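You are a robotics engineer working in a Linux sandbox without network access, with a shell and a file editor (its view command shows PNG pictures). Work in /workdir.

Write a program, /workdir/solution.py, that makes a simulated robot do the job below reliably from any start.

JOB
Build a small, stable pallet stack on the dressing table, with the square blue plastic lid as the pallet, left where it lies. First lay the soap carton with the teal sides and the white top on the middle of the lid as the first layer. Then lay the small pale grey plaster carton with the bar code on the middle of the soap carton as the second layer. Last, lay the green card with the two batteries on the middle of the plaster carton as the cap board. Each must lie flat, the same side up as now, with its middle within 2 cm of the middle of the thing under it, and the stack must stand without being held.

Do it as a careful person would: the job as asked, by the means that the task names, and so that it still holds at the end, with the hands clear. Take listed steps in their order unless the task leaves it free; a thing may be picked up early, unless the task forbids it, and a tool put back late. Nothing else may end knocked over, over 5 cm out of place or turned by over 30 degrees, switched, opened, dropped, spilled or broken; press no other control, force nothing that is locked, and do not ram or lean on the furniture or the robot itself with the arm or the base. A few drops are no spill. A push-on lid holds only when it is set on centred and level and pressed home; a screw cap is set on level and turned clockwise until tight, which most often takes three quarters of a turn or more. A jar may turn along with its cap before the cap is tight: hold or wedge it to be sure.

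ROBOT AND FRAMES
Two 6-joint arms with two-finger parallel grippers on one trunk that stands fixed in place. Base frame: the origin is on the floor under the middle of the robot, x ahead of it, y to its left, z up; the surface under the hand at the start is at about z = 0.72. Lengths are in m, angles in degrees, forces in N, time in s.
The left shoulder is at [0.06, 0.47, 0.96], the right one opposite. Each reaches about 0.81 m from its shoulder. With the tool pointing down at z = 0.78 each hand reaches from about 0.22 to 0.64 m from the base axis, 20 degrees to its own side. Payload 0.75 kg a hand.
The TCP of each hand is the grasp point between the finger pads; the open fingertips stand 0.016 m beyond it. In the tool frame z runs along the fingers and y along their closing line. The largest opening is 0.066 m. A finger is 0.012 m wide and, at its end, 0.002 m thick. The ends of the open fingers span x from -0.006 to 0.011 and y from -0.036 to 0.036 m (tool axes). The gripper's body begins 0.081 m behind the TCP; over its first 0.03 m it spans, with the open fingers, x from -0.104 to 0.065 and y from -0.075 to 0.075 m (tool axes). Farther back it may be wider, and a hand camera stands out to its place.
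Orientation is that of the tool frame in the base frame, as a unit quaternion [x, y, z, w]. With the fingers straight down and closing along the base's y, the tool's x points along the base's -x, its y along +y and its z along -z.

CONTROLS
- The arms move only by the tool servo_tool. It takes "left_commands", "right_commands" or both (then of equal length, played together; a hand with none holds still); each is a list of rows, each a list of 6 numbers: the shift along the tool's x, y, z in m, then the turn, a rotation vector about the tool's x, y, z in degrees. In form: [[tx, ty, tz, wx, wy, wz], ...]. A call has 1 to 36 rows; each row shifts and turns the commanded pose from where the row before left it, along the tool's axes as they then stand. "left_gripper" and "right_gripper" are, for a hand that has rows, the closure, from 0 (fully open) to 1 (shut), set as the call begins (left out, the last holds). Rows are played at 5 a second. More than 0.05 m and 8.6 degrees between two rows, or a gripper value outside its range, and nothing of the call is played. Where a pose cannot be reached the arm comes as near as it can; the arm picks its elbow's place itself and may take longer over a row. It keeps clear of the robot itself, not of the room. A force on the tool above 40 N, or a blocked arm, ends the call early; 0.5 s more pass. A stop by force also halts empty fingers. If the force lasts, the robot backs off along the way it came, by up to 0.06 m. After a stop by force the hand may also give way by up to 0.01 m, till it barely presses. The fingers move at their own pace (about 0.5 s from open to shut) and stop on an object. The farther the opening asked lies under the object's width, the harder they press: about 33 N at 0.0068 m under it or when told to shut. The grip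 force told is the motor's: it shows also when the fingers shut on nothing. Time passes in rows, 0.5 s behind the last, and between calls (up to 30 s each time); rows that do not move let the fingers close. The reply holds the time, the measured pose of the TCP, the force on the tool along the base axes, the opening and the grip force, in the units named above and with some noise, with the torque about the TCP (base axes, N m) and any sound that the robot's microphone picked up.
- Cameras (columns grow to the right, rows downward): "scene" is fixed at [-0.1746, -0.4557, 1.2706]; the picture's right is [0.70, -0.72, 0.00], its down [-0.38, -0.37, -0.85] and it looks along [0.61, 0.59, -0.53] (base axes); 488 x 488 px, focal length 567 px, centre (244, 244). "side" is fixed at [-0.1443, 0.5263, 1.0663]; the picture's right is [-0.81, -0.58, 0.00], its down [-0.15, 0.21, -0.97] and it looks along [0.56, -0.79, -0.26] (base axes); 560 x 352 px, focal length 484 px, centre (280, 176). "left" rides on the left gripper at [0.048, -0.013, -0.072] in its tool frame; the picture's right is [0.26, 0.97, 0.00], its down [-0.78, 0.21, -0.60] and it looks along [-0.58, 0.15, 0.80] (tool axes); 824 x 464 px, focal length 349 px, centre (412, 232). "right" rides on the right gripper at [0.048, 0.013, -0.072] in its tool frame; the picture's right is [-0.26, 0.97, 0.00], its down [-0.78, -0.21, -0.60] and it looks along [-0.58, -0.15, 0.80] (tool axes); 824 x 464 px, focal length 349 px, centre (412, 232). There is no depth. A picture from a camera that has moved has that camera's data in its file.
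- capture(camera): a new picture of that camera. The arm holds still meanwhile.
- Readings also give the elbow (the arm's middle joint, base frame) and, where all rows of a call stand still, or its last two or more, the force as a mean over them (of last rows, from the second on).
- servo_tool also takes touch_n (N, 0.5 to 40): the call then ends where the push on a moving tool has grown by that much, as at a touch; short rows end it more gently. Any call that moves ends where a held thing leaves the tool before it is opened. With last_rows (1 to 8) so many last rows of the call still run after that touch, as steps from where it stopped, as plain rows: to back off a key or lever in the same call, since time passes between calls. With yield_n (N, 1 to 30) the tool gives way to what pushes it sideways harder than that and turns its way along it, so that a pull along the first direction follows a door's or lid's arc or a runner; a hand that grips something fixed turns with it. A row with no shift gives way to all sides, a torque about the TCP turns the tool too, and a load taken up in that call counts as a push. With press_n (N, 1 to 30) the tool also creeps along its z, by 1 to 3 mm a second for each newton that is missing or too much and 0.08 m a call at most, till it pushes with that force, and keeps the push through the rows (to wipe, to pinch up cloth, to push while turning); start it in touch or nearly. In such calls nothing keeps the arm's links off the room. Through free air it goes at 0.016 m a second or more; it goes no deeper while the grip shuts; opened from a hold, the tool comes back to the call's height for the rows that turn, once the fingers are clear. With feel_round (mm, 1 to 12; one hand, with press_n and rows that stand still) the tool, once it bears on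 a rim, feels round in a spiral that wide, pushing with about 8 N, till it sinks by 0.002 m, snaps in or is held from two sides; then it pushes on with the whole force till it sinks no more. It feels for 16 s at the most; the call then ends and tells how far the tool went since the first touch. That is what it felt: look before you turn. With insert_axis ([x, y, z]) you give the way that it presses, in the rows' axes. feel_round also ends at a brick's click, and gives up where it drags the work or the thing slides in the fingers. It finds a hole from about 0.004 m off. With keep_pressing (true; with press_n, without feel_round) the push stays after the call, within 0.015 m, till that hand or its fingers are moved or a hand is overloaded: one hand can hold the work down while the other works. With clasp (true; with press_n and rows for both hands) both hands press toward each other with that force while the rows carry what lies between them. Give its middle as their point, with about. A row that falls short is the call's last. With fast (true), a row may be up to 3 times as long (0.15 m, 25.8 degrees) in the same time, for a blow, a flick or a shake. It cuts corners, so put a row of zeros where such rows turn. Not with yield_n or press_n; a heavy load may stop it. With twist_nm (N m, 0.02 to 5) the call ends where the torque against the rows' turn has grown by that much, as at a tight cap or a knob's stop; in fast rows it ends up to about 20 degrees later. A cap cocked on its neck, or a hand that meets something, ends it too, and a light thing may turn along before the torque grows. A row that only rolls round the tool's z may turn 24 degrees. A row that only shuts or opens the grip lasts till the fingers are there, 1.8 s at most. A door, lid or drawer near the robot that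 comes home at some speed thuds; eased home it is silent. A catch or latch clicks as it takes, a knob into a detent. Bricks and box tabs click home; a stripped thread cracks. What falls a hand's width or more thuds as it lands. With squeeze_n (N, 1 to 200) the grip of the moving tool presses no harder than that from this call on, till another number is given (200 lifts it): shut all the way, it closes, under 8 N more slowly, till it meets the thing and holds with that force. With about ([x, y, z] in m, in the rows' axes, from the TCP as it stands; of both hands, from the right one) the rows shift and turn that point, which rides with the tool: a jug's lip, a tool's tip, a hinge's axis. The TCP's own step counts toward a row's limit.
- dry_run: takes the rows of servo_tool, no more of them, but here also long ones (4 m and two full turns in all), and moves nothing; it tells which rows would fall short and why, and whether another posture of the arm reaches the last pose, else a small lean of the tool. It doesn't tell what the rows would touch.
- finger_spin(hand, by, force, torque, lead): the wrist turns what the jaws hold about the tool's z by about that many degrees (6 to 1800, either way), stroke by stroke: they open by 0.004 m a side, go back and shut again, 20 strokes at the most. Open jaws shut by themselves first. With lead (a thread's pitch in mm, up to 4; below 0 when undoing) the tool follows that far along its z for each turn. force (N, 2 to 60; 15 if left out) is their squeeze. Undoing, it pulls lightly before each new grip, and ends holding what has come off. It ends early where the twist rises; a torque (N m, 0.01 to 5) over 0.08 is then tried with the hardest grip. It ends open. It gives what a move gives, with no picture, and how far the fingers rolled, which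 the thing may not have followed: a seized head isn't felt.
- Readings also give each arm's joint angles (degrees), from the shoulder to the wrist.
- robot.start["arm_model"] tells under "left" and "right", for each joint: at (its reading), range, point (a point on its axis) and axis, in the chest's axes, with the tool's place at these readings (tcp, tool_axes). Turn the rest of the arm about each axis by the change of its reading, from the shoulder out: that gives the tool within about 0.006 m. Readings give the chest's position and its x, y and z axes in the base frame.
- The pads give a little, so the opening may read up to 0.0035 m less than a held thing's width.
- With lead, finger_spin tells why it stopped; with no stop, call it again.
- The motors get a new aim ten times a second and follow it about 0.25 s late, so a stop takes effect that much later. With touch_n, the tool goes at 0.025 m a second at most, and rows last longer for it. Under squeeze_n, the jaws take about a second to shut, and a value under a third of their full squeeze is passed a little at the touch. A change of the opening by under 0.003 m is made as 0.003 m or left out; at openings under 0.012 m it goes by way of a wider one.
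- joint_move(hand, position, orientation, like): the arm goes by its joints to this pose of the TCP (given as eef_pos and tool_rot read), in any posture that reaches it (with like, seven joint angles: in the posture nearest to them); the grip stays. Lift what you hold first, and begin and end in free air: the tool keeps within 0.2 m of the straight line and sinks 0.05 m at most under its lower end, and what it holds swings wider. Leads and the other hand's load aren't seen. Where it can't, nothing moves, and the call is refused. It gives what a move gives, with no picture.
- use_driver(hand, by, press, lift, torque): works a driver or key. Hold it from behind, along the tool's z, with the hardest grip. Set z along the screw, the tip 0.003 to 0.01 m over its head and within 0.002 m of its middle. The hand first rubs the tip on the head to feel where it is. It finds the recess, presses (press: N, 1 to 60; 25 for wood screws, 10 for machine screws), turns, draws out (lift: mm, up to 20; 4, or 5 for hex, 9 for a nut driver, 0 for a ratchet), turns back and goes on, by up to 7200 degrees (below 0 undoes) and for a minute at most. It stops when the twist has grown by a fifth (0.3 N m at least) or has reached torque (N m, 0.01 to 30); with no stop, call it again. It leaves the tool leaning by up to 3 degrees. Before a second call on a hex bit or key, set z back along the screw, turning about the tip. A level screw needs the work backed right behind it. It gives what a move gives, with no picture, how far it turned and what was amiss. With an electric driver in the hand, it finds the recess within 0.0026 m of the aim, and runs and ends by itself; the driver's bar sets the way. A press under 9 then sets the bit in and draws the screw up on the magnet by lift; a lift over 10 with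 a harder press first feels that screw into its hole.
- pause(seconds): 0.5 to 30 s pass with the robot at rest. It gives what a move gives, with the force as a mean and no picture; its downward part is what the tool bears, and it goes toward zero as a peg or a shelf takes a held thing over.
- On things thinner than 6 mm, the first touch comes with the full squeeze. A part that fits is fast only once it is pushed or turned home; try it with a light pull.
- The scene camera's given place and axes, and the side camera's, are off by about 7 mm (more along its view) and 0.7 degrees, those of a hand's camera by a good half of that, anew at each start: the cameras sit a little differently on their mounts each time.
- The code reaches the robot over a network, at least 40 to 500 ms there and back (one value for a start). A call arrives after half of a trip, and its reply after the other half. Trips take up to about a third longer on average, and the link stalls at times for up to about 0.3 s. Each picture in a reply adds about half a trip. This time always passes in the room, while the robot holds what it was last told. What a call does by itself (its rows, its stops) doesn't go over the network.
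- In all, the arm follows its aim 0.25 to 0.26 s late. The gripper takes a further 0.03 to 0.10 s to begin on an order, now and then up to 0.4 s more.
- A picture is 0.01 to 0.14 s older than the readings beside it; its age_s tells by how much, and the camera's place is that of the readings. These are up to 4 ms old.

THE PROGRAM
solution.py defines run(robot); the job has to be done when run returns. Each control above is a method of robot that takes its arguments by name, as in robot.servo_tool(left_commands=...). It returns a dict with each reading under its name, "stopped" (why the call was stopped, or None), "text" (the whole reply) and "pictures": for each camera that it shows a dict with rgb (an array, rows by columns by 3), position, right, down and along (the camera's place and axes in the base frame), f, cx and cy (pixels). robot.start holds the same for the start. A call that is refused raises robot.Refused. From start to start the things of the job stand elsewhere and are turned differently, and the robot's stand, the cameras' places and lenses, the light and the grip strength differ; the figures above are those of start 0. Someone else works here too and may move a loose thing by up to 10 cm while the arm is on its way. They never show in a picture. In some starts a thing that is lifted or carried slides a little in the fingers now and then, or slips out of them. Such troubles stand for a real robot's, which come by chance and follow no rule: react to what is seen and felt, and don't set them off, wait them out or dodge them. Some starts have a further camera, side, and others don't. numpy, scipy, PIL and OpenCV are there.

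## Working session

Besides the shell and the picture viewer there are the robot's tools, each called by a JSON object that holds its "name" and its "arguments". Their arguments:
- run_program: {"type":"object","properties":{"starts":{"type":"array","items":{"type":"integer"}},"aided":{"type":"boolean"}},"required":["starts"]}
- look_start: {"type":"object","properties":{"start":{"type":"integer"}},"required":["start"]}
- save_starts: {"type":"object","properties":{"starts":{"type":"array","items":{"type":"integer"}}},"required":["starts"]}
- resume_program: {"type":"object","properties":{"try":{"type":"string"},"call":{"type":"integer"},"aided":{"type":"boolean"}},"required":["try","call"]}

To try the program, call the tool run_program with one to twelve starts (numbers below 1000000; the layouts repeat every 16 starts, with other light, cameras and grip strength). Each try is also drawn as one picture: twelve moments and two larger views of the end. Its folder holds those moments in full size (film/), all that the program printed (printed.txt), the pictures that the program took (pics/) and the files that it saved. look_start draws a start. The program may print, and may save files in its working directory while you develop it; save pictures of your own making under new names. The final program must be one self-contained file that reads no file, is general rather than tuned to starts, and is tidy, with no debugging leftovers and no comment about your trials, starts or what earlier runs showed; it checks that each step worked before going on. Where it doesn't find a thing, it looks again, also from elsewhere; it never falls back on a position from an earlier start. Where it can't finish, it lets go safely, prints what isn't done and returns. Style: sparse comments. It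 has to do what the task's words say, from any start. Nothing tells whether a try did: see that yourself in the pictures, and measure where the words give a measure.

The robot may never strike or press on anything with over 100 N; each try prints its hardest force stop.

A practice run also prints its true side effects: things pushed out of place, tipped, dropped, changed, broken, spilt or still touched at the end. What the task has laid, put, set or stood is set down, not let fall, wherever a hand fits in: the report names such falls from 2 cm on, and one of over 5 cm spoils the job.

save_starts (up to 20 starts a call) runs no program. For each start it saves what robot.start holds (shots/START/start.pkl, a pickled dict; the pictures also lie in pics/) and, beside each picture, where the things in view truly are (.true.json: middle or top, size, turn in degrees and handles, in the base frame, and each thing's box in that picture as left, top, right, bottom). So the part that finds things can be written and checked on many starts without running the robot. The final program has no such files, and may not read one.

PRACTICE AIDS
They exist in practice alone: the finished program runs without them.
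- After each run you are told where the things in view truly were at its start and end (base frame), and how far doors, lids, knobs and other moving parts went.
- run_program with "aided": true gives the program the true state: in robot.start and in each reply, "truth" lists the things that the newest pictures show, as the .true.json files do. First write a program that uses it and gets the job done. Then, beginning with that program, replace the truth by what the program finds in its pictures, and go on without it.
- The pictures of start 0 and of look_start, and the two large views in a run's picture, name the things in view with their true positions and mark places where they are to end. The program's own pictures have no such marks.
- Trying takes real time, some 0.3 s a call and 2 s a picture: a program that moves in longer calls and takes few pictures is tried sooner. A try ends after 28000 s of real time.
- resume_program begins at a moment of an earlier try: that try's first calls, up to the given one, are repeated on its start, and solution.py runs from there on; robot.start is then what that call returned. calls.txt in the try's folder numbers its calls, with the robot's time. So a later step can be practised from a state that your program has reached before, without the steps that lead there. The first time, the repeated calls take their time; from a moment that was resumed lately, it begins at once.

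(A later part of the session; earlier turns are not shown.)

View /workdir/dev/right.png

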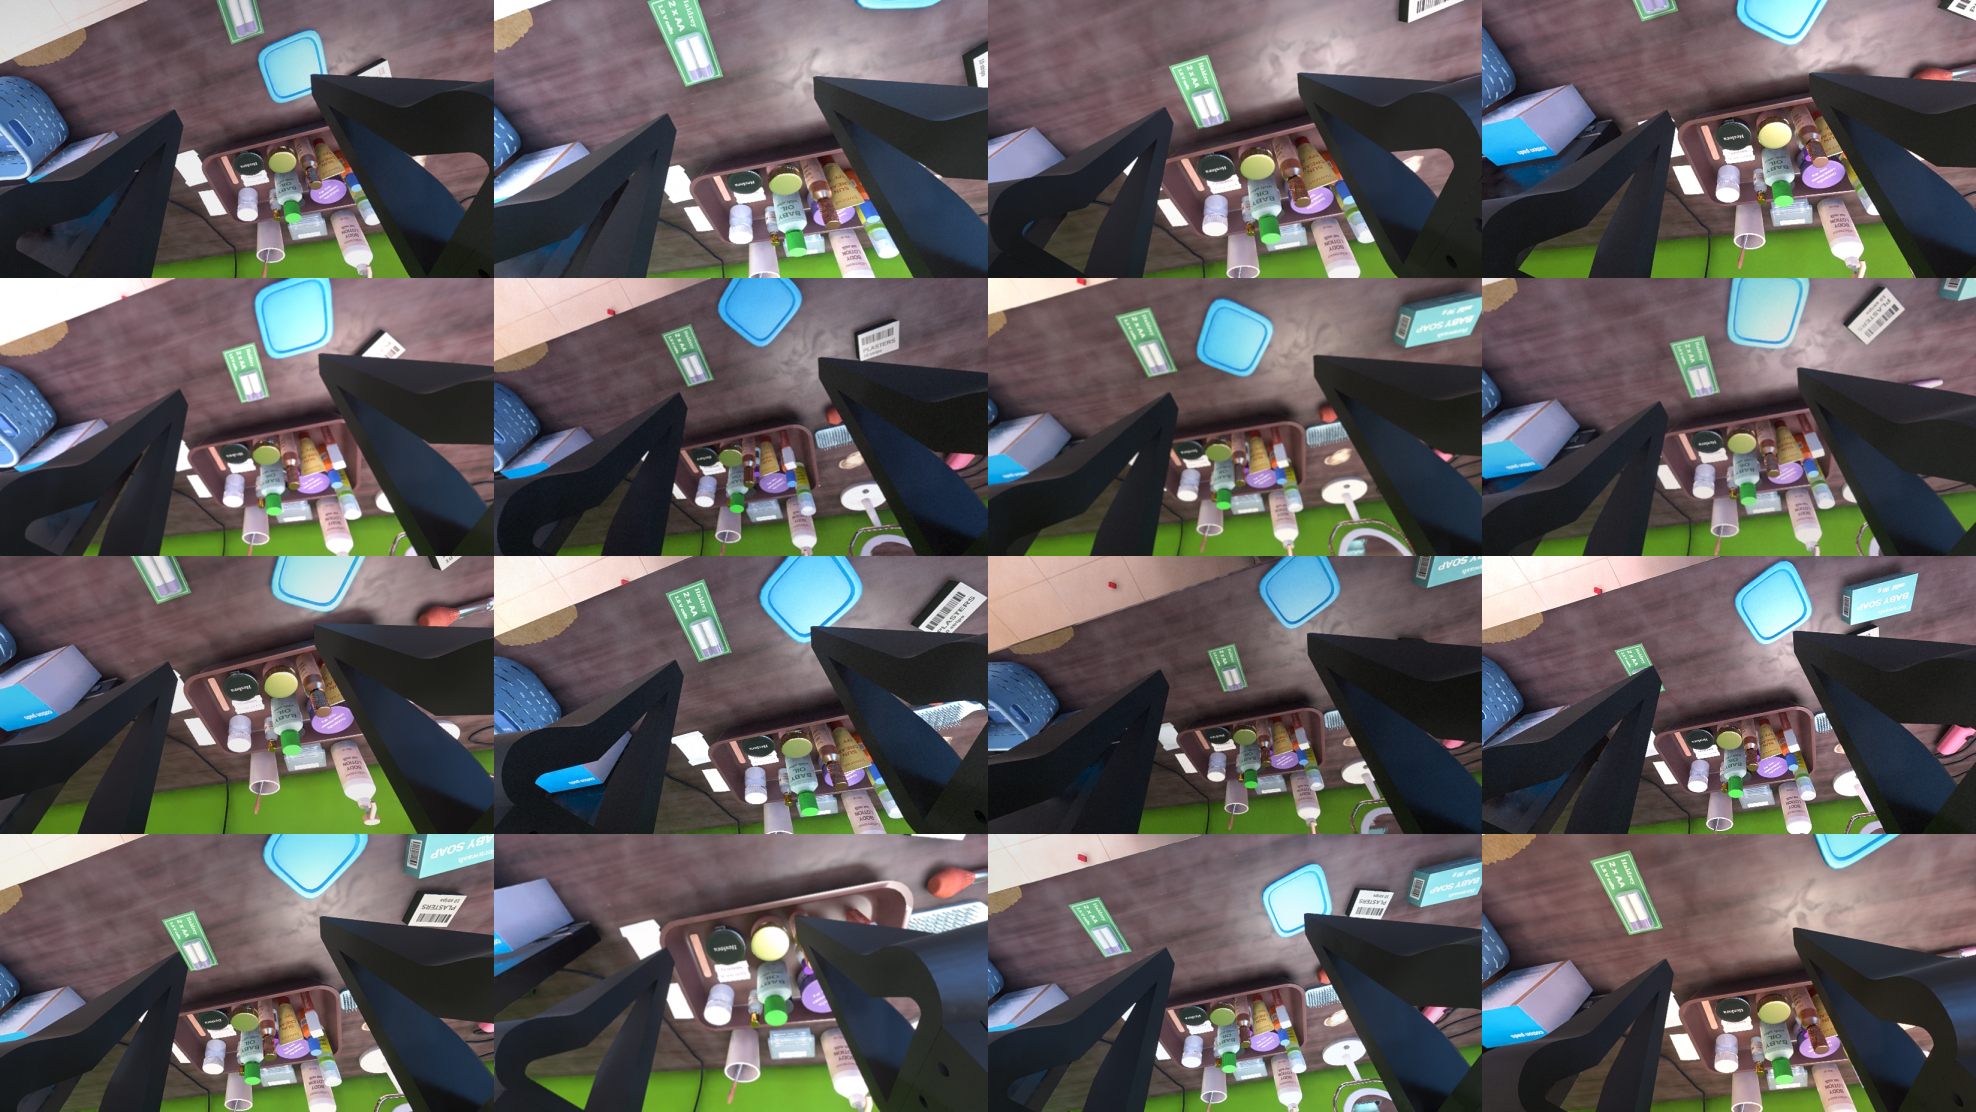

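View /workdir/dev/side.png

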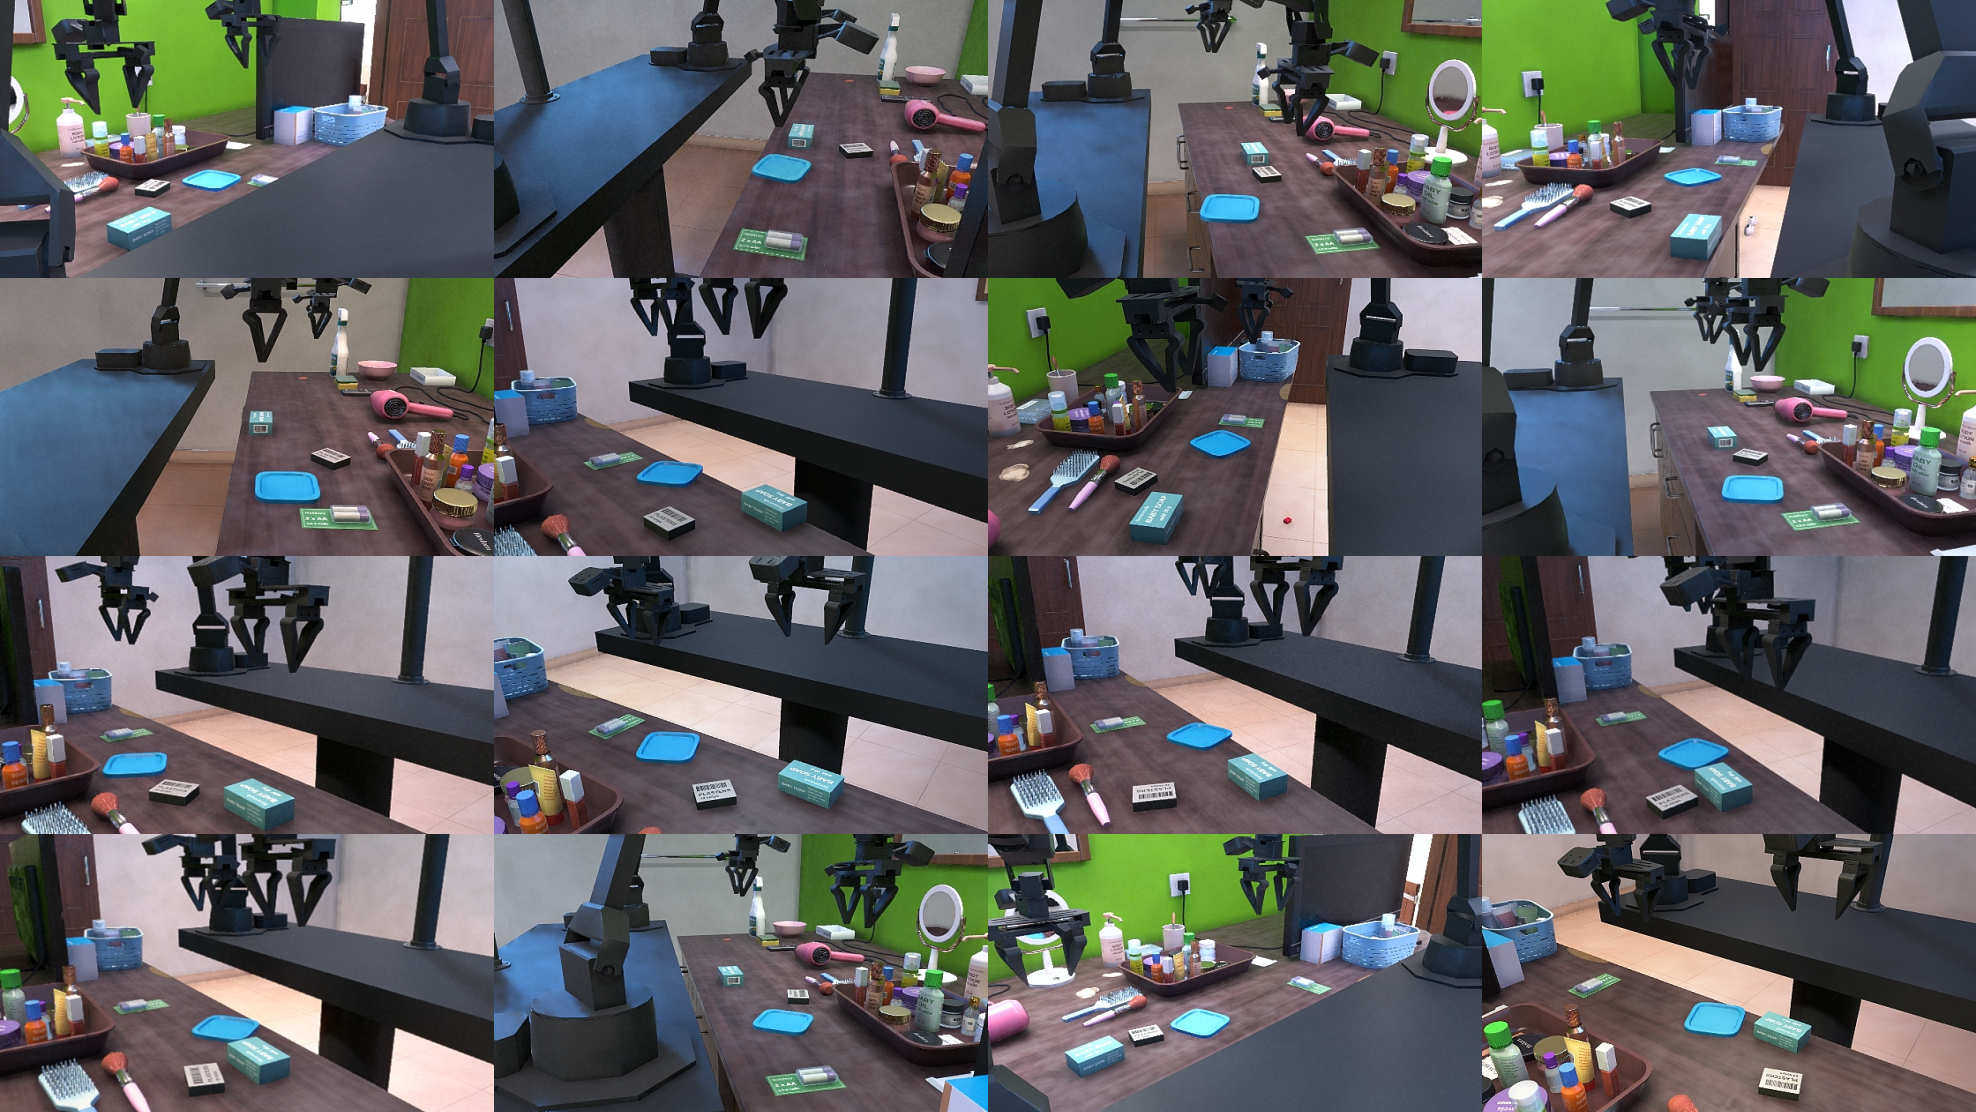

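```bash
cd /workdir; cat > solution.py <<'E'
import numpy as np, pickle, time
from scipy.spatial.transform import Rotation as Rot

LOG=[]
def down(yaw, tilt=0):
    R0=np.diag([-1.,1,-1])
    return Rot.from_euler('z',yaw,degrees=True).as_matrix()@Rot.from_euler('y',-tilt,degrees=True).as_matrix()@R0

def run(robot):
    s=robot.start
    T={t['name']:t for t in s['truth']} if isinstance(s['truth'],list) else s['truth']
    print(type(s['truth']), list(T))
    cmd={h:(np.array(s[h+'_eef_pos']),Rot.from_quat(s[h+'_tool_rot']).as_matrix()) for h in('left','right')}
    def go(h,p,R,hold=0,**k):
        p0,R0=cmd[h]; p=np.array(p,float)
        w=Rot.from_matrix(R0.T@R).as_rotvec()
        n=int(max(1,np.ceil(np.linalg.norm(p-p0)/0.03),np.ceil(np.degrees(np.linalg.norm(w))/7)))
        rows=[];Rc=R0
        for i in range(n):
            rows.append(list(Rc.T@(p-p0)/n)+list(np.degrees(w/n)))
            Rc=Rc@Rot.from_rotvec(w/n).as_matrix()
        rows+=[[0]*6]*hold
        t=time.time()
        r=robot.servo_tool(**{h+'_commands':[[float(x) for x in a] for a in rows]},**k)
        cmd[h]=(p,R)
        Rm=Rot.from_quat(r[h+'_tool_rot']).as_matrix()
        print(h,'t',r['time'],'n',len(rows),'cmd',p.round(4),'err',((r[h+'_eef_pos']-p)*1000).round(1),'rot',Rot.from_matrix(Rm@R.T).as_rotvec(degrees=True).round(1),'F',r[h+'_force'],r['stopped'],list(r.get('pictures',{})),round(time.time()-t,1))
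        LOG.append(r)
        return r
    def cap(c):
        r=robot.capture(camera=c); LOG.append(r); print('cap',r['time'],list(r['pictures']),r.get(c+'_eef_pos')); return r
    b=np.array(T['battery pack']['centre']); l=np.array(T['food box lid']['centre']); so=np.array(T['soap box']['centre'])
    r=go('right',[b[0],b[1],0.92],down(0)); print(r['text']); print(r.keys())
    cap('right')
    go('right',[b[0],b[1],0.92],down(0))
    go('right',[b[0],b[1],0.85],down(0)); cap('right')
    go('right',[b[0]+.017,b[1],0.80],down(0)); cap('right')
    go('right',[b[0]+.017,b[1],0.77],down(0)); cap('right')
    go('right',[b[0]+.019,b[1],0.77],down(0))
    go('right',[b[0]+.021,b[1],0.77],down(0))
    go('right',[b[0]+.021,b[1]+.002,0.77],down(0))
    go('right',[b[0]+.021,b[1]+.004,0.77],down(0))
    go('right',[b[0]+.021,b[1]+.004,0.772],down(0))
    go('right',[b[0]+.021,b[1]+.004,0.774],down(0))
    go('right',[b[0]+.021,b[1]+.004,0.776],down(0),hold=5)
    go('right',[b[0],b[1],0.85],down(60)); cap('right')
    go('right',[l[0]-.03,l[1],0.88],down(45)); cap('right')
    go('right',[l[0]-.03,l[1],0.88],down(45,25)); cap('right')
    go('right',[l[0]-.03,l[1],0.88],down(45,-25)); cap('right')
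    go('right',[0.35,-0.3,0.95],down(0))
    go('left',[so[0],so[1],0.90],down(-90)); cap('left')
    go('left',[so[0],so[1],0.83],down(-90)); cap('left')
    go('left',[so[0],so[1],0.79],down(-90)); cap('left')
    go('left',[so[0],so[1],0.83],down(-90,25)); cap('left'); cap('scene')
    pickle.dump(LOG,open('log.pkl','wb'))
E
```

```text
(no output)
```

{"name": "run_program", "arguments": {"starts": [0], "aided": true}}

```text
start 0: the program crashed; ended at 2 s after 2 calls; force stops 0; side effects: none; picture: runs/002_start0/film.png
truly, at the start (base frame, m): soap box middle [0.361, 0.122, 0.737], turned -90.0 degrees; food box lid middle [0.444, -0.152, 0.724], turned -86.0 degrees; plaster box middle [0.5, -0.03, 0.729], turned 104.0 degrees; battery pack middle [0.321, -0.213, 0.728], turned 0.0 degrees; toner cap middle [0.588, -0.166, 0.844], turned -40.0 degrees; powder brush middle [0.573, 0.083, 0.732], turned -32.0 degrees; toner bottle middle [0.588, -0.166, 0.79], turned -40.0 degrees; coral lip tint cap middle [0.6, -0.087, 0.804], turned -78.0 degrees; hair brush middle [0.635, 0.08, 0.732], turned -86.0 degrees; eye cream jar lid middle [0.606, -0.213, 0.762], turned -90.0 degrees; sun cream tube middle [0.612, -0.131, 0.779], turned 105.0 degrees; baby oil cap middle [0.674, -0.217, 0.837], turned -82.0 degrees; coral lip tint middle [0.6, -0.087, 0.758], turned -78.0 degrees; violet perfume cap middle [0.64, -0.163, 0.788], turned -40.0 degrees; eye cream jar middle [0.606, -0.213, 0.745], turned -90.0 degrees; serum cap middle [0.657, -0.093, 0.81], turned -160.0 degrees
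truly, at the end (base frame, m): soap box middle [0.361, 0.122, 0.737], turned -90.0 degrees; food box lid middle [0.444, -0.152, 0.724], turned -86.0 degrees; plaster box middle [0.5, -0.03, 0.729], turned 104.0 degrees; battery pack middle [0.321, -0.213, 0.728], turned 0.0 degrees; toner cap middle [0.588, -0.166, 0.844], turned -40.0 degrees; powder brush middle [0.573, 0.083, 0.732], turned -32.0 degrees; toner bottle middle [0.588, -0.166, 0.79], turned -40.0 degrees; eye cream jar lid middle [0.606, -0.213, 0.762], turned -90.0 degrees; coral lip tint cap middle [0.6, -0.087, 0.804], turned -78.0 degrees; sun cream tube middle [0.612, -0.131, 0.779], turned 105.0 degrees; eye cream jar middle [0.606, -0.213, 0.745], turned -90.0 degrees; hair brush middle [0.635, 0.08, 0.732], turned -86.0 degrees; coral lip tint middle [0.6, -0.087, 0.758], turned -78.0 degrees; powder compact lid middle [0.614, -0.287, 0.739], turned to -0.0 degrees (shut 0.0, open 110.0); powder compact middle [0.614, -0.287, 0.729], turned -90.0 degrees; sun cream tube cap middle [0.612, -0.131, 0.733], turned 105.0 degrees
truly, parts that move: powder compact lid turns from 0 (shut) to 110 (open) degrees: -0 at the start, -0 to -0 on the way, -0 at the end
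<class 'list'> ['soap box', 'food box lid', 'plaster box', 'battery pack', 'toner cap', 'powder brush', 'toner bottle', 'coral lip tint cap', 'hair brush', 'eye cream jar lid', 'sun cream tube', 'baby oil cap', 'coral lip tint', 'violet perfume cap', 'eye cream jar', 'serum cap']
right t 1.4 n 4 cmd [ 0.321 -0.213  0.92 ] err [ 3.2 -0.2 -5.1] rot [-0.7  0.7  0.1] F [11.4, 11.2, 0.1] None [] 1.0
time: 1.4
left_eef_pos: [0.3994, 0.1223, 0.9601]
left_tool_rot: [0.001, 1.0, 0.004, -0.004]
left_force: [-1.0, 1.5, -0.8]
left_ft_torque: [0.04, 0.04, -0.02]
left_finger_gap: 0.0661
left_finger_force: 0.0
left_joint angles: [45.7, 27.4, 0.0, 70.1, 0.0, 83.2, 45.5]
left_elbow: [0.1932, 0.3331, 1.199]
right_eef_pos: [0.3242, -0.2132, 0.9149]
right_tool_rot: [-0.001, 1.0, -0.006, -0.006]
right_force: [11.4, 11.2, 0.1]
right_ft_torque: [-0.28, 0.18, 0.08]
right_finger_gap: 0.0661
right_finger_force: 0.1
right_joint angles: [44.2, 8.5, 0.0, 107.9, 0.0, 64.6, 44.1]
right_elbow: [0.134, -0.398, 1.2478]
right joints allow a turn about the tool's z of: [130.0, -220.0]
chest position: [0.0, -0.0001, 0.9601]
chest axes: [[1.0, 0.0, 0.0], [0.0, 1.0, 0.0], [0.0, 0.0, 1.0]]
dict_keys(['stopped', 'text', 'time', 'left_eef_pos', 'left_tool_rot', 'left_force', 'left_ft_torque', 'left_finger_gap', 'left_finger_force', 'left_joint angles', 'left_elbow', 'right_eef_pos', 'right_tool_rot', 'right_force', 'right_ft_torque', 'right_finger_gap', 'right_finger_force', 'right_joint angles', 'right_elbow', "right joints allow a turn about the tool's z of", 'chest position', 'chest axes', 'truth', 'pictures'])
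Traceback (most recent call last):
  File "solution.py", line 34, in run
    cap('right')
    ~~~^^^^^^^^^
  File "solution.py", line 31, in cap
    r=robot.capture(camera=c); LOG.append(r); print('cap',r['time'],list(r['pictures']),r.get(c+'_eef_pos')); return r
                                                          ~^^^^^^^^
KeyError: 'time'
```

```bash
cd /workdir; python3 - <<'E'
s=open('solution.py').read()
s=s.replace("print('cap',r['time'],list(r['pictures']),r.get(c+'_eef_pos'))","print('cap',list(r) if len(LOG)<3 else '',r['text'][:200] if len(LOG)<3 else '')")
s=s.replace("print(r['text']); print(r.keys())","")
s=s.replace("print(type(s['truth']), list(T))","")
open('solution.py','w').write(s)
E
```

```text
(no output)
```

{"name": "run_program", "arguments": {"starts": [0], "aided": true}}

```text
start 0: the program ran to its end; ended at 31 s after 34 calls; force stops 0; side effects: none; picture: runs/003_start0/film.png
truly, at the start (base frame, m): soap box middle [0.361, 0.122, 0.737], turned -90.0 degrees; food box lid middle [0.444, -0.152, 0.724], turned -86.0 degrees; plaster box middle [0.5, -0.03, 0.729], turned 104.0 degrees; battery pack middle [0.321, -0.213, 0.728], turned 0.0 degrees; toner cap middle [0.588, -0.166, 0.844], turned -40.0 degrees; powder brush middle [0.573, 0.083, 0.732], turned -32.0 degrees; toner bottle middle [0.588, -0.166, 0.79], turned -40.0 degrees; coral lip tint cap middle [0.6, -0.087, 0.804], turned -78.0 degrees; hair brush middle [0.635, 0.08, 0.732], turned -86.0 degrees; eye cream jar lid middle [0.606, -0.213, 0.762], turned -90.0 degrees; sun cream tube middle [0.612, -0.131, 0.779], turned 105.0 degrees; baby oil cap middle [0.674, -0.217, 0.837], turned -82.0 degrees; coral lip tint middle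 [0.6, -0.087, 0.758], turned -78.0 degrees; violet perfume cap middle [0.64, -0.163, 0.788], turned -40.0 degrees; eye cream jar middle [0.606, -0.213, 0.745], turned -90.0 degrees; serum cap middle [0.657, -0.093, 0.81], turned -160.0 degrees
truly, at the end (base frame, m): soap box middle [0.361, 0.122, 0.737], turned -90.0 degrees; food box lid middle [0.444, -0.152, 0.724], turned -86.0 degrees; plaster box middle [0.5, -0.03, 0.729], turned 104.0 degrees; battery pack middle [0.321, -0.213, 0.728], turned 0.0 degrees; powder brush middle [0.573, 0.083, 0.732], turned -32.0 degrees; toner cap middle [0.588, -0.166, 0.844], turned -40.0 degrees; hair brush middle [0.635, 0.08, 0.732], turned -86.0 degrees; coral lip tint cap middle [0.6, -0.087, 0.804], turned -78.0 degrees; toner bottle middle [0.588, -0.166, 0.79], turned -40.0 degrees; eye cream jar lid middle [0.606, -0.213, 0.762], turned -90.0 degrees; coral lip tint middle [0.6, -0.087, 0.758], turned -78.0 degrees; powder compact lid middle [0.614, -0.287, 0.739], turned to -0.0 degrees (shut 0.0, open 110.0); eye cream jar middle [0.606, -0.213, 0.745], turned -90.0 degrees; powder compact middle [0.614, -0.287, 0.729], turned -90.0 degrees; baby oil cap middle [0.674, -0.217, 0.837], turned -82.0 degrees; cloudy pouch middle [0.6, -0.425, 0.726]
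truly, parts that move: powder compact lid turns from 0 (shut) to 110 (open) degrees: -0 at the start, -0 to -0 on the way, -0 at the end
0.1] F [11.6, 11.4, 0.1] None [] 1.1
cap ['stopped', 'text', 'taken', 'truth', 'pictures'] taken
right t 2.3 n 1 cmd [ 0.321 -0.213  0.92 ] err [ 2.5 -0.7 -5.9] rot [-0.7  0.7  0.1] F [12.4, 10.4, 0.1] None [] 0.5
right t 3.5 n 3 cmd [ 0.321 -0.213  0.85 ] err [5.1 2.4 7.9] rot [ 0.6 -0.6  0.1] F [3.7, 1.2, 5.4] None [] 0.7
cap  
right t 4.7 n 2 cmd [ 0.338 -0.213  0.8  ] err [-0.4  0.7  5.1] rot [ 0.2 -0.2  0.1] F [-5.0, -3.6, 4.5] None [] 0.7
cap  
right t 5.9 n 2 cmd [ 0.338 -0.213  0.77 ] err [2.4 2.7 6.2] rot [ 0.2 -0.3  0. ] F [-2.7, -2.5, 5.2] None [] 0.7
cap  
right t 6.8 n 1 cmd [ 0.34  -0.213  0.77 ] err [-0.2  2.1  4.1] rot [ 0.2 -0.2  0.1] F [-9.0, -6.7, 4.5] None [] 0.5
right t 7.6 n 1 cmd [ 0.342 -0.213  0.77 ] err [-1.4  1.4  3.5] rot [ 0.2 -0.2  0.1] F [-11.2, -9.0, 4.6] None [] 0.5
right t 8.4 n 1 cmd [ 0.342 -0.211  0.77 ] err [0.6 0.5 3.4] rot [ 0.2 -0.2  0.1] F [-11.2, -9.8, 3.4] None [] 0.6
right t 9.2 n 1 cmd [ 0.342 -0.209  0.77 ] err [ 1.  -1.   3.6] rot [ 0.2 -0.2  0.1] F [-10.8, -10.5, 4.4] None [] 0.5
right t 10.0 n 1 cmd [ 0.342 -0.209  0.772] err [ 0.8 -1.1  1.7] rot [ 0.2 -0.2  0.1] F [-8.1, -8.3, 1.8] None [] 0.5
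right t 10.8 n 1 cmd [ 0.342 -0.209  0.774] err [-0.9 -1.1  0. ] rot [-0.1  0.2  0.1] F [-7.9, -8.7, -1.1] None [] 0.5
right t 12.6 n 6 cmd [ 0.342 -0.209  0.776] err [-1.  -1.  -1.7] rot [-0.2  0.3  0.1] F [-4.8, -6.3, -2.7] None [] 1.1
right t 15.0 n 9 cmd [ 0.321 -0.213  0.85 ] err [ 2.1  1.6 -5.7] rot [-0.1  0.5 -0.6] F [11.4, 10.3, -6.2] None [] 1.6
cap  
right t 16.6 n 4 cmd [ 0.414 -0.152  0.88 ] err [-4.6 -0.1  1.5] rot [0.2 0.2 0.6] F [-13.8, -11.7, -1.0] None [] 0.9
cap  
right t 18.1 n 4 cmd [ 0.414 -0.152  0.88 ] err [-1.4  0.1 -8.4] rot [-1.3  1.  -0. ] F [13.3, 12.7, -3.7] None [] 1.0
cap  
right t 20.5 n 8 cmd [ 0.414 -0.152  0.88 ] err [ 1.4 -0.8  2.5] rot [ 0.5 -0.3 -0.3] F [-21.2, -19.6, -2.8] None [] 1.4
cap  
right t 23.1 n 8 cmd [ 0.35 -0.3   0.95] err [ 1.   1.2 -6.5] rot [-0.3  1.   0.2] F [14.3, 8.4, 2.0] None [] 1.5
left t 26.2 n 13 cmd [0.361 0.122 0.9  ] err [ 1.1  2.8 -9.7] rot [1.  0.6 0.6] F [13.0, -13.6, -1.1] None [] 1.9
cap  
left t 27.6 n 3 cmd [0.361 0.122 0.83 ] err [ 2.9 -0.5 10.6] rot [-0.5 -0.8  0.4] F [1.9, -1.0, 5.9] None [] 0.8
cap  
left t 28.8 n 2 cmd [0.361 0.122 0.79 ] err [ 3.6 -1.9 11. ] rot [-0.6 -0.7  0.2] F [1.5, -3.4, 5.3] None [] 0.7
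cap  
left t 30.3 n 4 cmd [0.361 0.122 0.83 ] err [-0.3  1.9 -8.1] rot [ 1.1  0.9 -0.2] F [12.2, -9.8, -5.8] None [] 0.9
cap  
cap
```

```bash
cd /workdir; ls runs/003_start0 runs/003_start0/pics; head -5 runs/003_start0/calls.txt; cat > dev/mont.py <<'E'
import sys,cv2,numpy as np,glob
def mont(files,out,cols=3,w=660):
    ims=[]
    for f in files:
        im=cv2.imread(f) if isinstance(f,str) else f
        h=int(w*464/824)
        s=min(w/im.shape[1],h/im.shape[0])
        im=cv2.resize(im,None,fx=s,fy=s,interpolation=cv2.INTER_AREA)
        c=np.zeros((h,w,3),np.uint8); c[:min(h,im.shape[0]),:min(w,im.shape[1])]=im[:h,:w]
        if isinstance(f,str): cv2.putText(c,f.split('/')[-1],(5,h-8),0,0.5,(0,255,255),1)
        ims.append(c)
    while len(ims)%cols: ims.append(np.zeros_like(ims[0]))
    cv2.imwrite(out,np.vstack([np.hstack(ims[i:i+cols]) for i in range(0,len(ims),cols)]))
if __name__=='__main__':
    mont(sys.argv[3:],sys.argv[1],int(sys.argv[2]),1980//int(sys.argv[2]))
E
python3 dev/mont.py dev/o.png 3 $(ls runs/003_start0/pics/*.png | grep -v 000_ | grep -v scene)
```

```text
runs/003_start0:
calls.txt
film
film.png
log.pkl
pics
printed.txt
solution.py

runs/003_start0/pics:
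000_left.json
000_left.png
000_right.json
000_right.png
000_scene.json
000_scene.png
000_side.json
000_side.png
002_right.json
002_right.png
005_right.json
005_right.png
007_right.json
007_right.png
010_right.json
010_right.png
020_right.json
020_right.png
022_right.json
022_right.png
025_right.json
025_right.png
027_right.json
027_right.png
031_left.json
031_left.png
033_left.json
033_left.png
035_left.json
035_left.png
037_left.json
037_left.png
038_scene.json
038_scene.png
1 1.4 s servo_tool
2 1.5 s capture
3 2.3 s servo_tool
4 3.5 s servo_tool
5 3.6 s capture
```

View /workdir/dev/o.png

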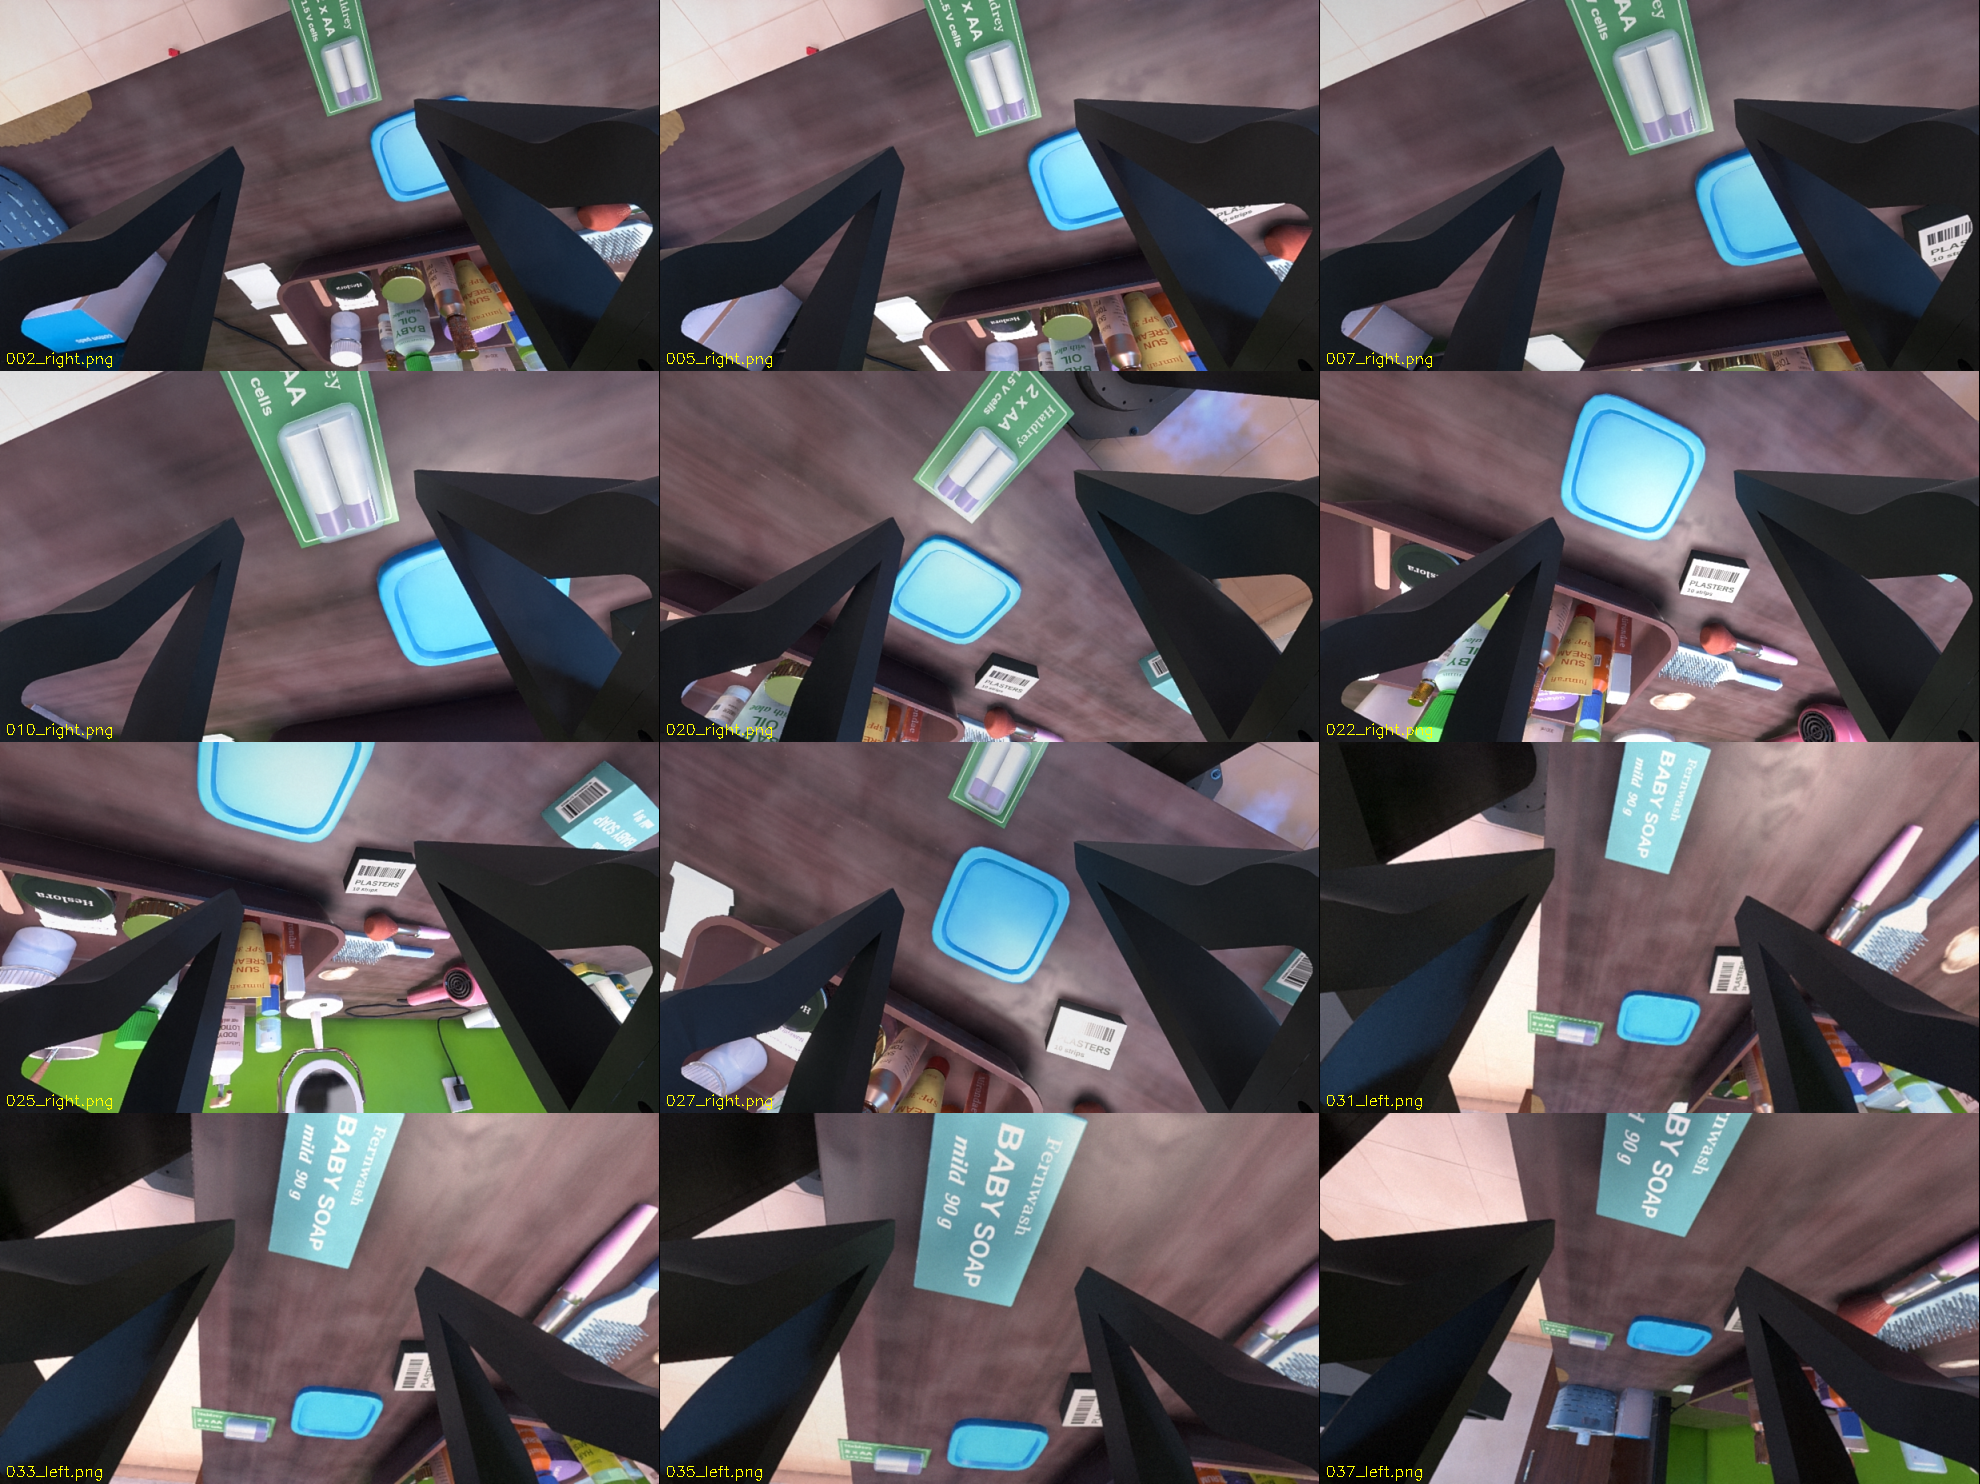

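```bash
cd /workdir; cat > dev/ov.py <<'E'
import pickle,numpy as np,cv2,sys
sys.path.insert(0,'dev')
from mont import mont
L=pickle.load(open('runs/003_start0/log.pkl','rb'))
import json
T={t['name']:t for t in json.load(open('shots/0/pics/000_scene.true.json'))['things']}
def proj(p,P):
    d=P-p['position']; z=d@p['along']
    return np.stack([p['cx']+p['f']*(d@p['right'])/z-.5,p['cy']+p['f']*(d@p['down'])/z-.5],-1)
ims=[]
for r in L:
    for c,p in r['pictures'].items():
        im=p['rgb'][...,::-1].copy()
        for n in ['soap box','food box lid','plaster box','battery pack']:
            t=T[n]; a=np.radians(t['yaw']); R=np.array([[np.cos(a),-np.sin(a),0],[np.sin(a),np.cos(a),0],[0,0,1]])
            s=np.array(t['size'])/2
            P=np.array([[1,1,1],[1,-1,1],[-1,-1,1],[-1,1,1]])*s
            if n=='battery pack': P[:,2]=-s[2]
            P=P@R.T+t['centre']
            if ((P-p['position'])@p['along']).min()>0.01: cv2.polylines(im,[proj(p,P).astype(np.int32)],True,(0,0,255),2)
        ims.append(im)
mont([ims[i] for i in (0,3,4,5,6,7,8,10)],'dev/o.png',4,490)
a=cv2.imread('runs/003_start0/pics/025_right.png')[0:140,230:490]
b=cv2.imread('runs/003_start0/pics/022_right.png')[20:220,280:500]
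c=cv2.imread('runs/003_start0/pics/010_right.png')[0:240,270:520]
z=np.hstack([cv2.resize(x,None,fx=500/x.shape[0],fy=500/x.shape[0],interpolation=cv2.INTER_CUBIC) for x in (a,b,c)])
o=cv2.imread('dev/o.png'); z=cv2.resize(z,(o.shape[1],int(z.shape[0]*o.shape[1]/z.shape[1])))
cv2.imwrite('dev/o.png',np.vstack([o,z]))
E
python3 dev/ov.py
```

```text
(no output)
```

View /workdir/dev/o.png

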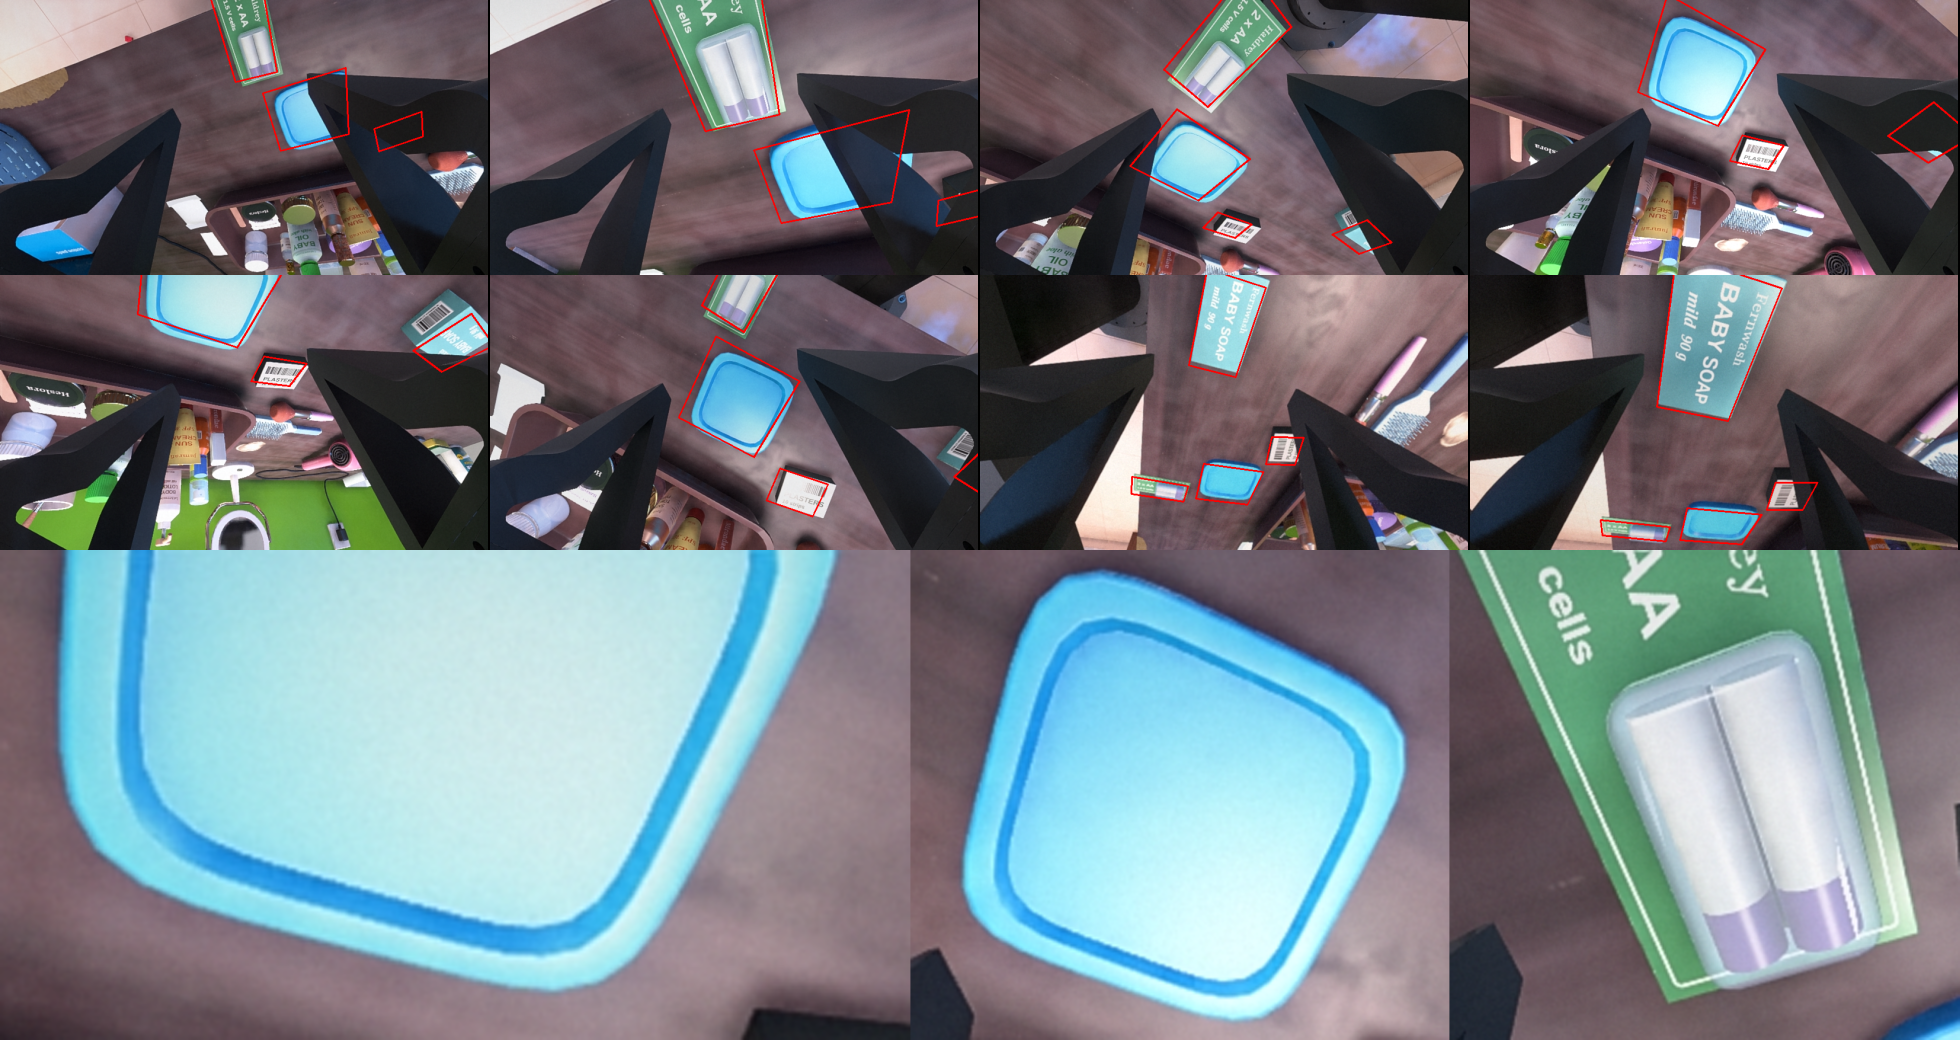

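```bash
cd /workdir; cat > dev/kin.py <<'E'
import pickle,numpy as np,re
from scipy.spatial.transform import Rotation as Rot
from scipy.optimize import least_squares
s=pickle.load(open('shots/0/start.pkl','rb'))
L=[r for r in pickle.load(open('runs/003_start0/log.pkl','rb')) if 'time' in r]
def fk(h,q):
    m=s['arm_model'][h]; p=np.array(m['tcp']); R=np.array(m['tool_axes']).T
    for j in range(6,-1,-1):
        Q=Rot.from_rotvec(np.array(m['axis'][j])*np.radians(q[j]-m['at'][j])).as_matrix()
        p=Q@(p-m['point'][j])+m['point'][j]; R=Q@R
    return p+[0,0,.96],R
lines=[l for l in open('runs/003_start0/printed.txt') if ' cmd ' in l]
prev={h:np.array(s[h+'_joint angles']) for h in('left','right')}
for r,l in zip(L,lines):
    h=l.split()[0]; v=[np.array(x.split(),float) for x in re.findall(r'\[([-\d\. ]+)\]',l)[:3]]
    q=np.array(r[h+'_joint angles']); p,R=fk(h,q)
    Rc=Rot.from_rotvec(-v[2],degrees=True).as_matrix()@Rot.from_quat(r[h+'_tool_rot']).as_matrix()
    def res(x):
        a,b=fk(h,x); return np.r_[a-v[0],0.2*Rot.from_matrix(b@Rc.T).as_rotvec(),x[2]]
    qc=least_squares(res,q).x
    print(h[0],'fkerr',((p-r[h+'_eef_pos'])*1e3).round(1),'dq',(q-prev[h]).round(1),'lag',(qc-q).round(2))
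    prev[h]=q
m=s['arm_model']['left']; P=np.array(m['point'])
print(np.linalg.norm(P[3]-P[1]),np.linalg.norm(P[5]-P[3]),np.linalg.norm(m['tcp']-P[5]))
E
python3 dev/kin.py
```

```text
r fkerr [-0.1  0.1  0. ] dq [  3.   -1.8   0.   22.4   0.  -20.3   3. ] lag [ 0.34 -1.3  -0.    0.7   0.03 -0.38  0.38]
r fkerr [ 0.  -0.  -0.1] dq [ 0.   0.   0.   0.2  0.  -0.2  0. ] lag [ 0.34 -1.3   0.    0.5   0.03 -0.18  0.38]
r fkerr [-0.1  0.2 -0.4] dq [  0.1   5.3   0.    5.    0.  -12.1   0. ] lag [ 0.24  0.52  0.    1.    0.03 -0.65  0.37]
r fkerr [0.8 0.1 0.4] dq [-1.5  7.9  0.   0.1  0.  -7.5 -1.4] lag [-0.06  0.77 -0.    0.11  0.04 -0.58 -0.05]
r fkerr [0.1 0.3 0.1] dq [ 0.   4.4  0.   0.   0.1 -4.6  0. ] lag [-0.06  0.65 -0.    0.59 -0.07 -0.76 -0.02]
r fkerr [ 0.   0.3 -0.4] dq [ 0.   0.4  0.   0.   0.  -0.1 -0.1] lag [-0.27  0.44 -0.    0.23 -0.06 -0.47 -0.16]
r fkerr [0.1 0.  0.2] dq [-0.2  0.   0.   0.   0.   0.  -0.2] lag [-0.27  0.62  0.   -0.13 -0.06 -0.29 -0.16]
r fkerr [-0.1  0.6 -0. ] dq [ 0.   0.3  0.  -0.5  0.   0.1  0. ] lag [-0.05  0.48 -0.    0.04 -0.06 -0.23  0.06]
r fkerr [-0.2  0.3  0.1] dq [ 0.   0.   0.  -0.1  0.   0.1  0. ] lag [ 0.17  0.65  0.   -0.19 -0.06 -0.16  0.28]
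r fkerr [-0.3  0.2 -0. ] dq [0.  0.  0.  0.  0.  0.1 0. ] lag [ 0.17  0.36 -0.   -0.21 -0.06  0.04  0.28]
r fkerr [0.2 0.  0. ] dq [ 0.1  0.   0.  -0.1  0.   0.5  0.1] lag [ 0.07  0.1   0.   -0.18 -0.05 -0.05  0.17]
r fkerr [ 0.4 -0.1  0.1] dq [ 0.   0.   0.  -0.1  0.   0.2  0. ] lag [ 0.07 -0.18 -0.   -0.12 -0.05  0.09  0.17]
r fkerr [ 0.  -0.1 -0.3] dq [  1.7 -11.1   0.    1.    0.1  10.4 -57.7] lag [ 0.19 -1.4  -0.    0.73 -0.28  0.1  -0.23]
r fkerr [-0.1 -0.3 -0.1] dq [ -2.2  12.8   0.  -29.5   0.   16.2  11.6] lag [-0.26  0.76 -0.   -1.   -0.24  0.2   0.47]
r fkerr [ 0.3 -0.2  0. ] dq [ -0.7 -10.3   0.   22.8   2.1 -35.9  -1.7] lag [-0.23 -1.31  0.    0.68  0.77 -0.96 -0.74]
r fkerr [ 0.4 -0.2  0.3] dq [  0.6  30.    0.  -55.1  -3.3  72.7   2.6] lag [ 0.28  0.62  0.   -0.43 -0.12  0.49 -0.01]
r fkerr [ 0.1  0.1 -0.1] dq [-11.8 -47.1   0.   60.    1.3 -36.1  32.7] lag [ 0.08 -1.39  0.    0.32 -0.3   0.05  0.31]
l fkerr [0.1 0.2 0.2] dq [  3.2  -1.4   0.   16.1  -0.3 -14.2 -85.8] lag [ 0.23 -1.14  0.   -0.07  0.33  0.07 -0.59]
l fkerr [-0.5 -0.5  0.2] dq [  0.2   3.6   0.    4.4   0.  -10.1  -0.1] lag [ 0.06  1.22  0.    0.23  0.24 -0.5  -0.46]
l fkerr [-0.5  0.   0. ] dq [ 0.   4.3  0.   1.2  0.  -5.5 -0.2] lag [ 0.07  1.22  0.    0.29  0.21 -0.56 -0.26]
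l fkerr [ 0.1 -0.5  0.4] dq [ -7.9  -8.8   0.   15.3  32.1 -16.9 -32.3] lag [ 0.03 -1.24  0.    0.66  0.95 -0.62 -0.65]
0.30581389765672845 0.29997613238389487 0.199714471183237
```

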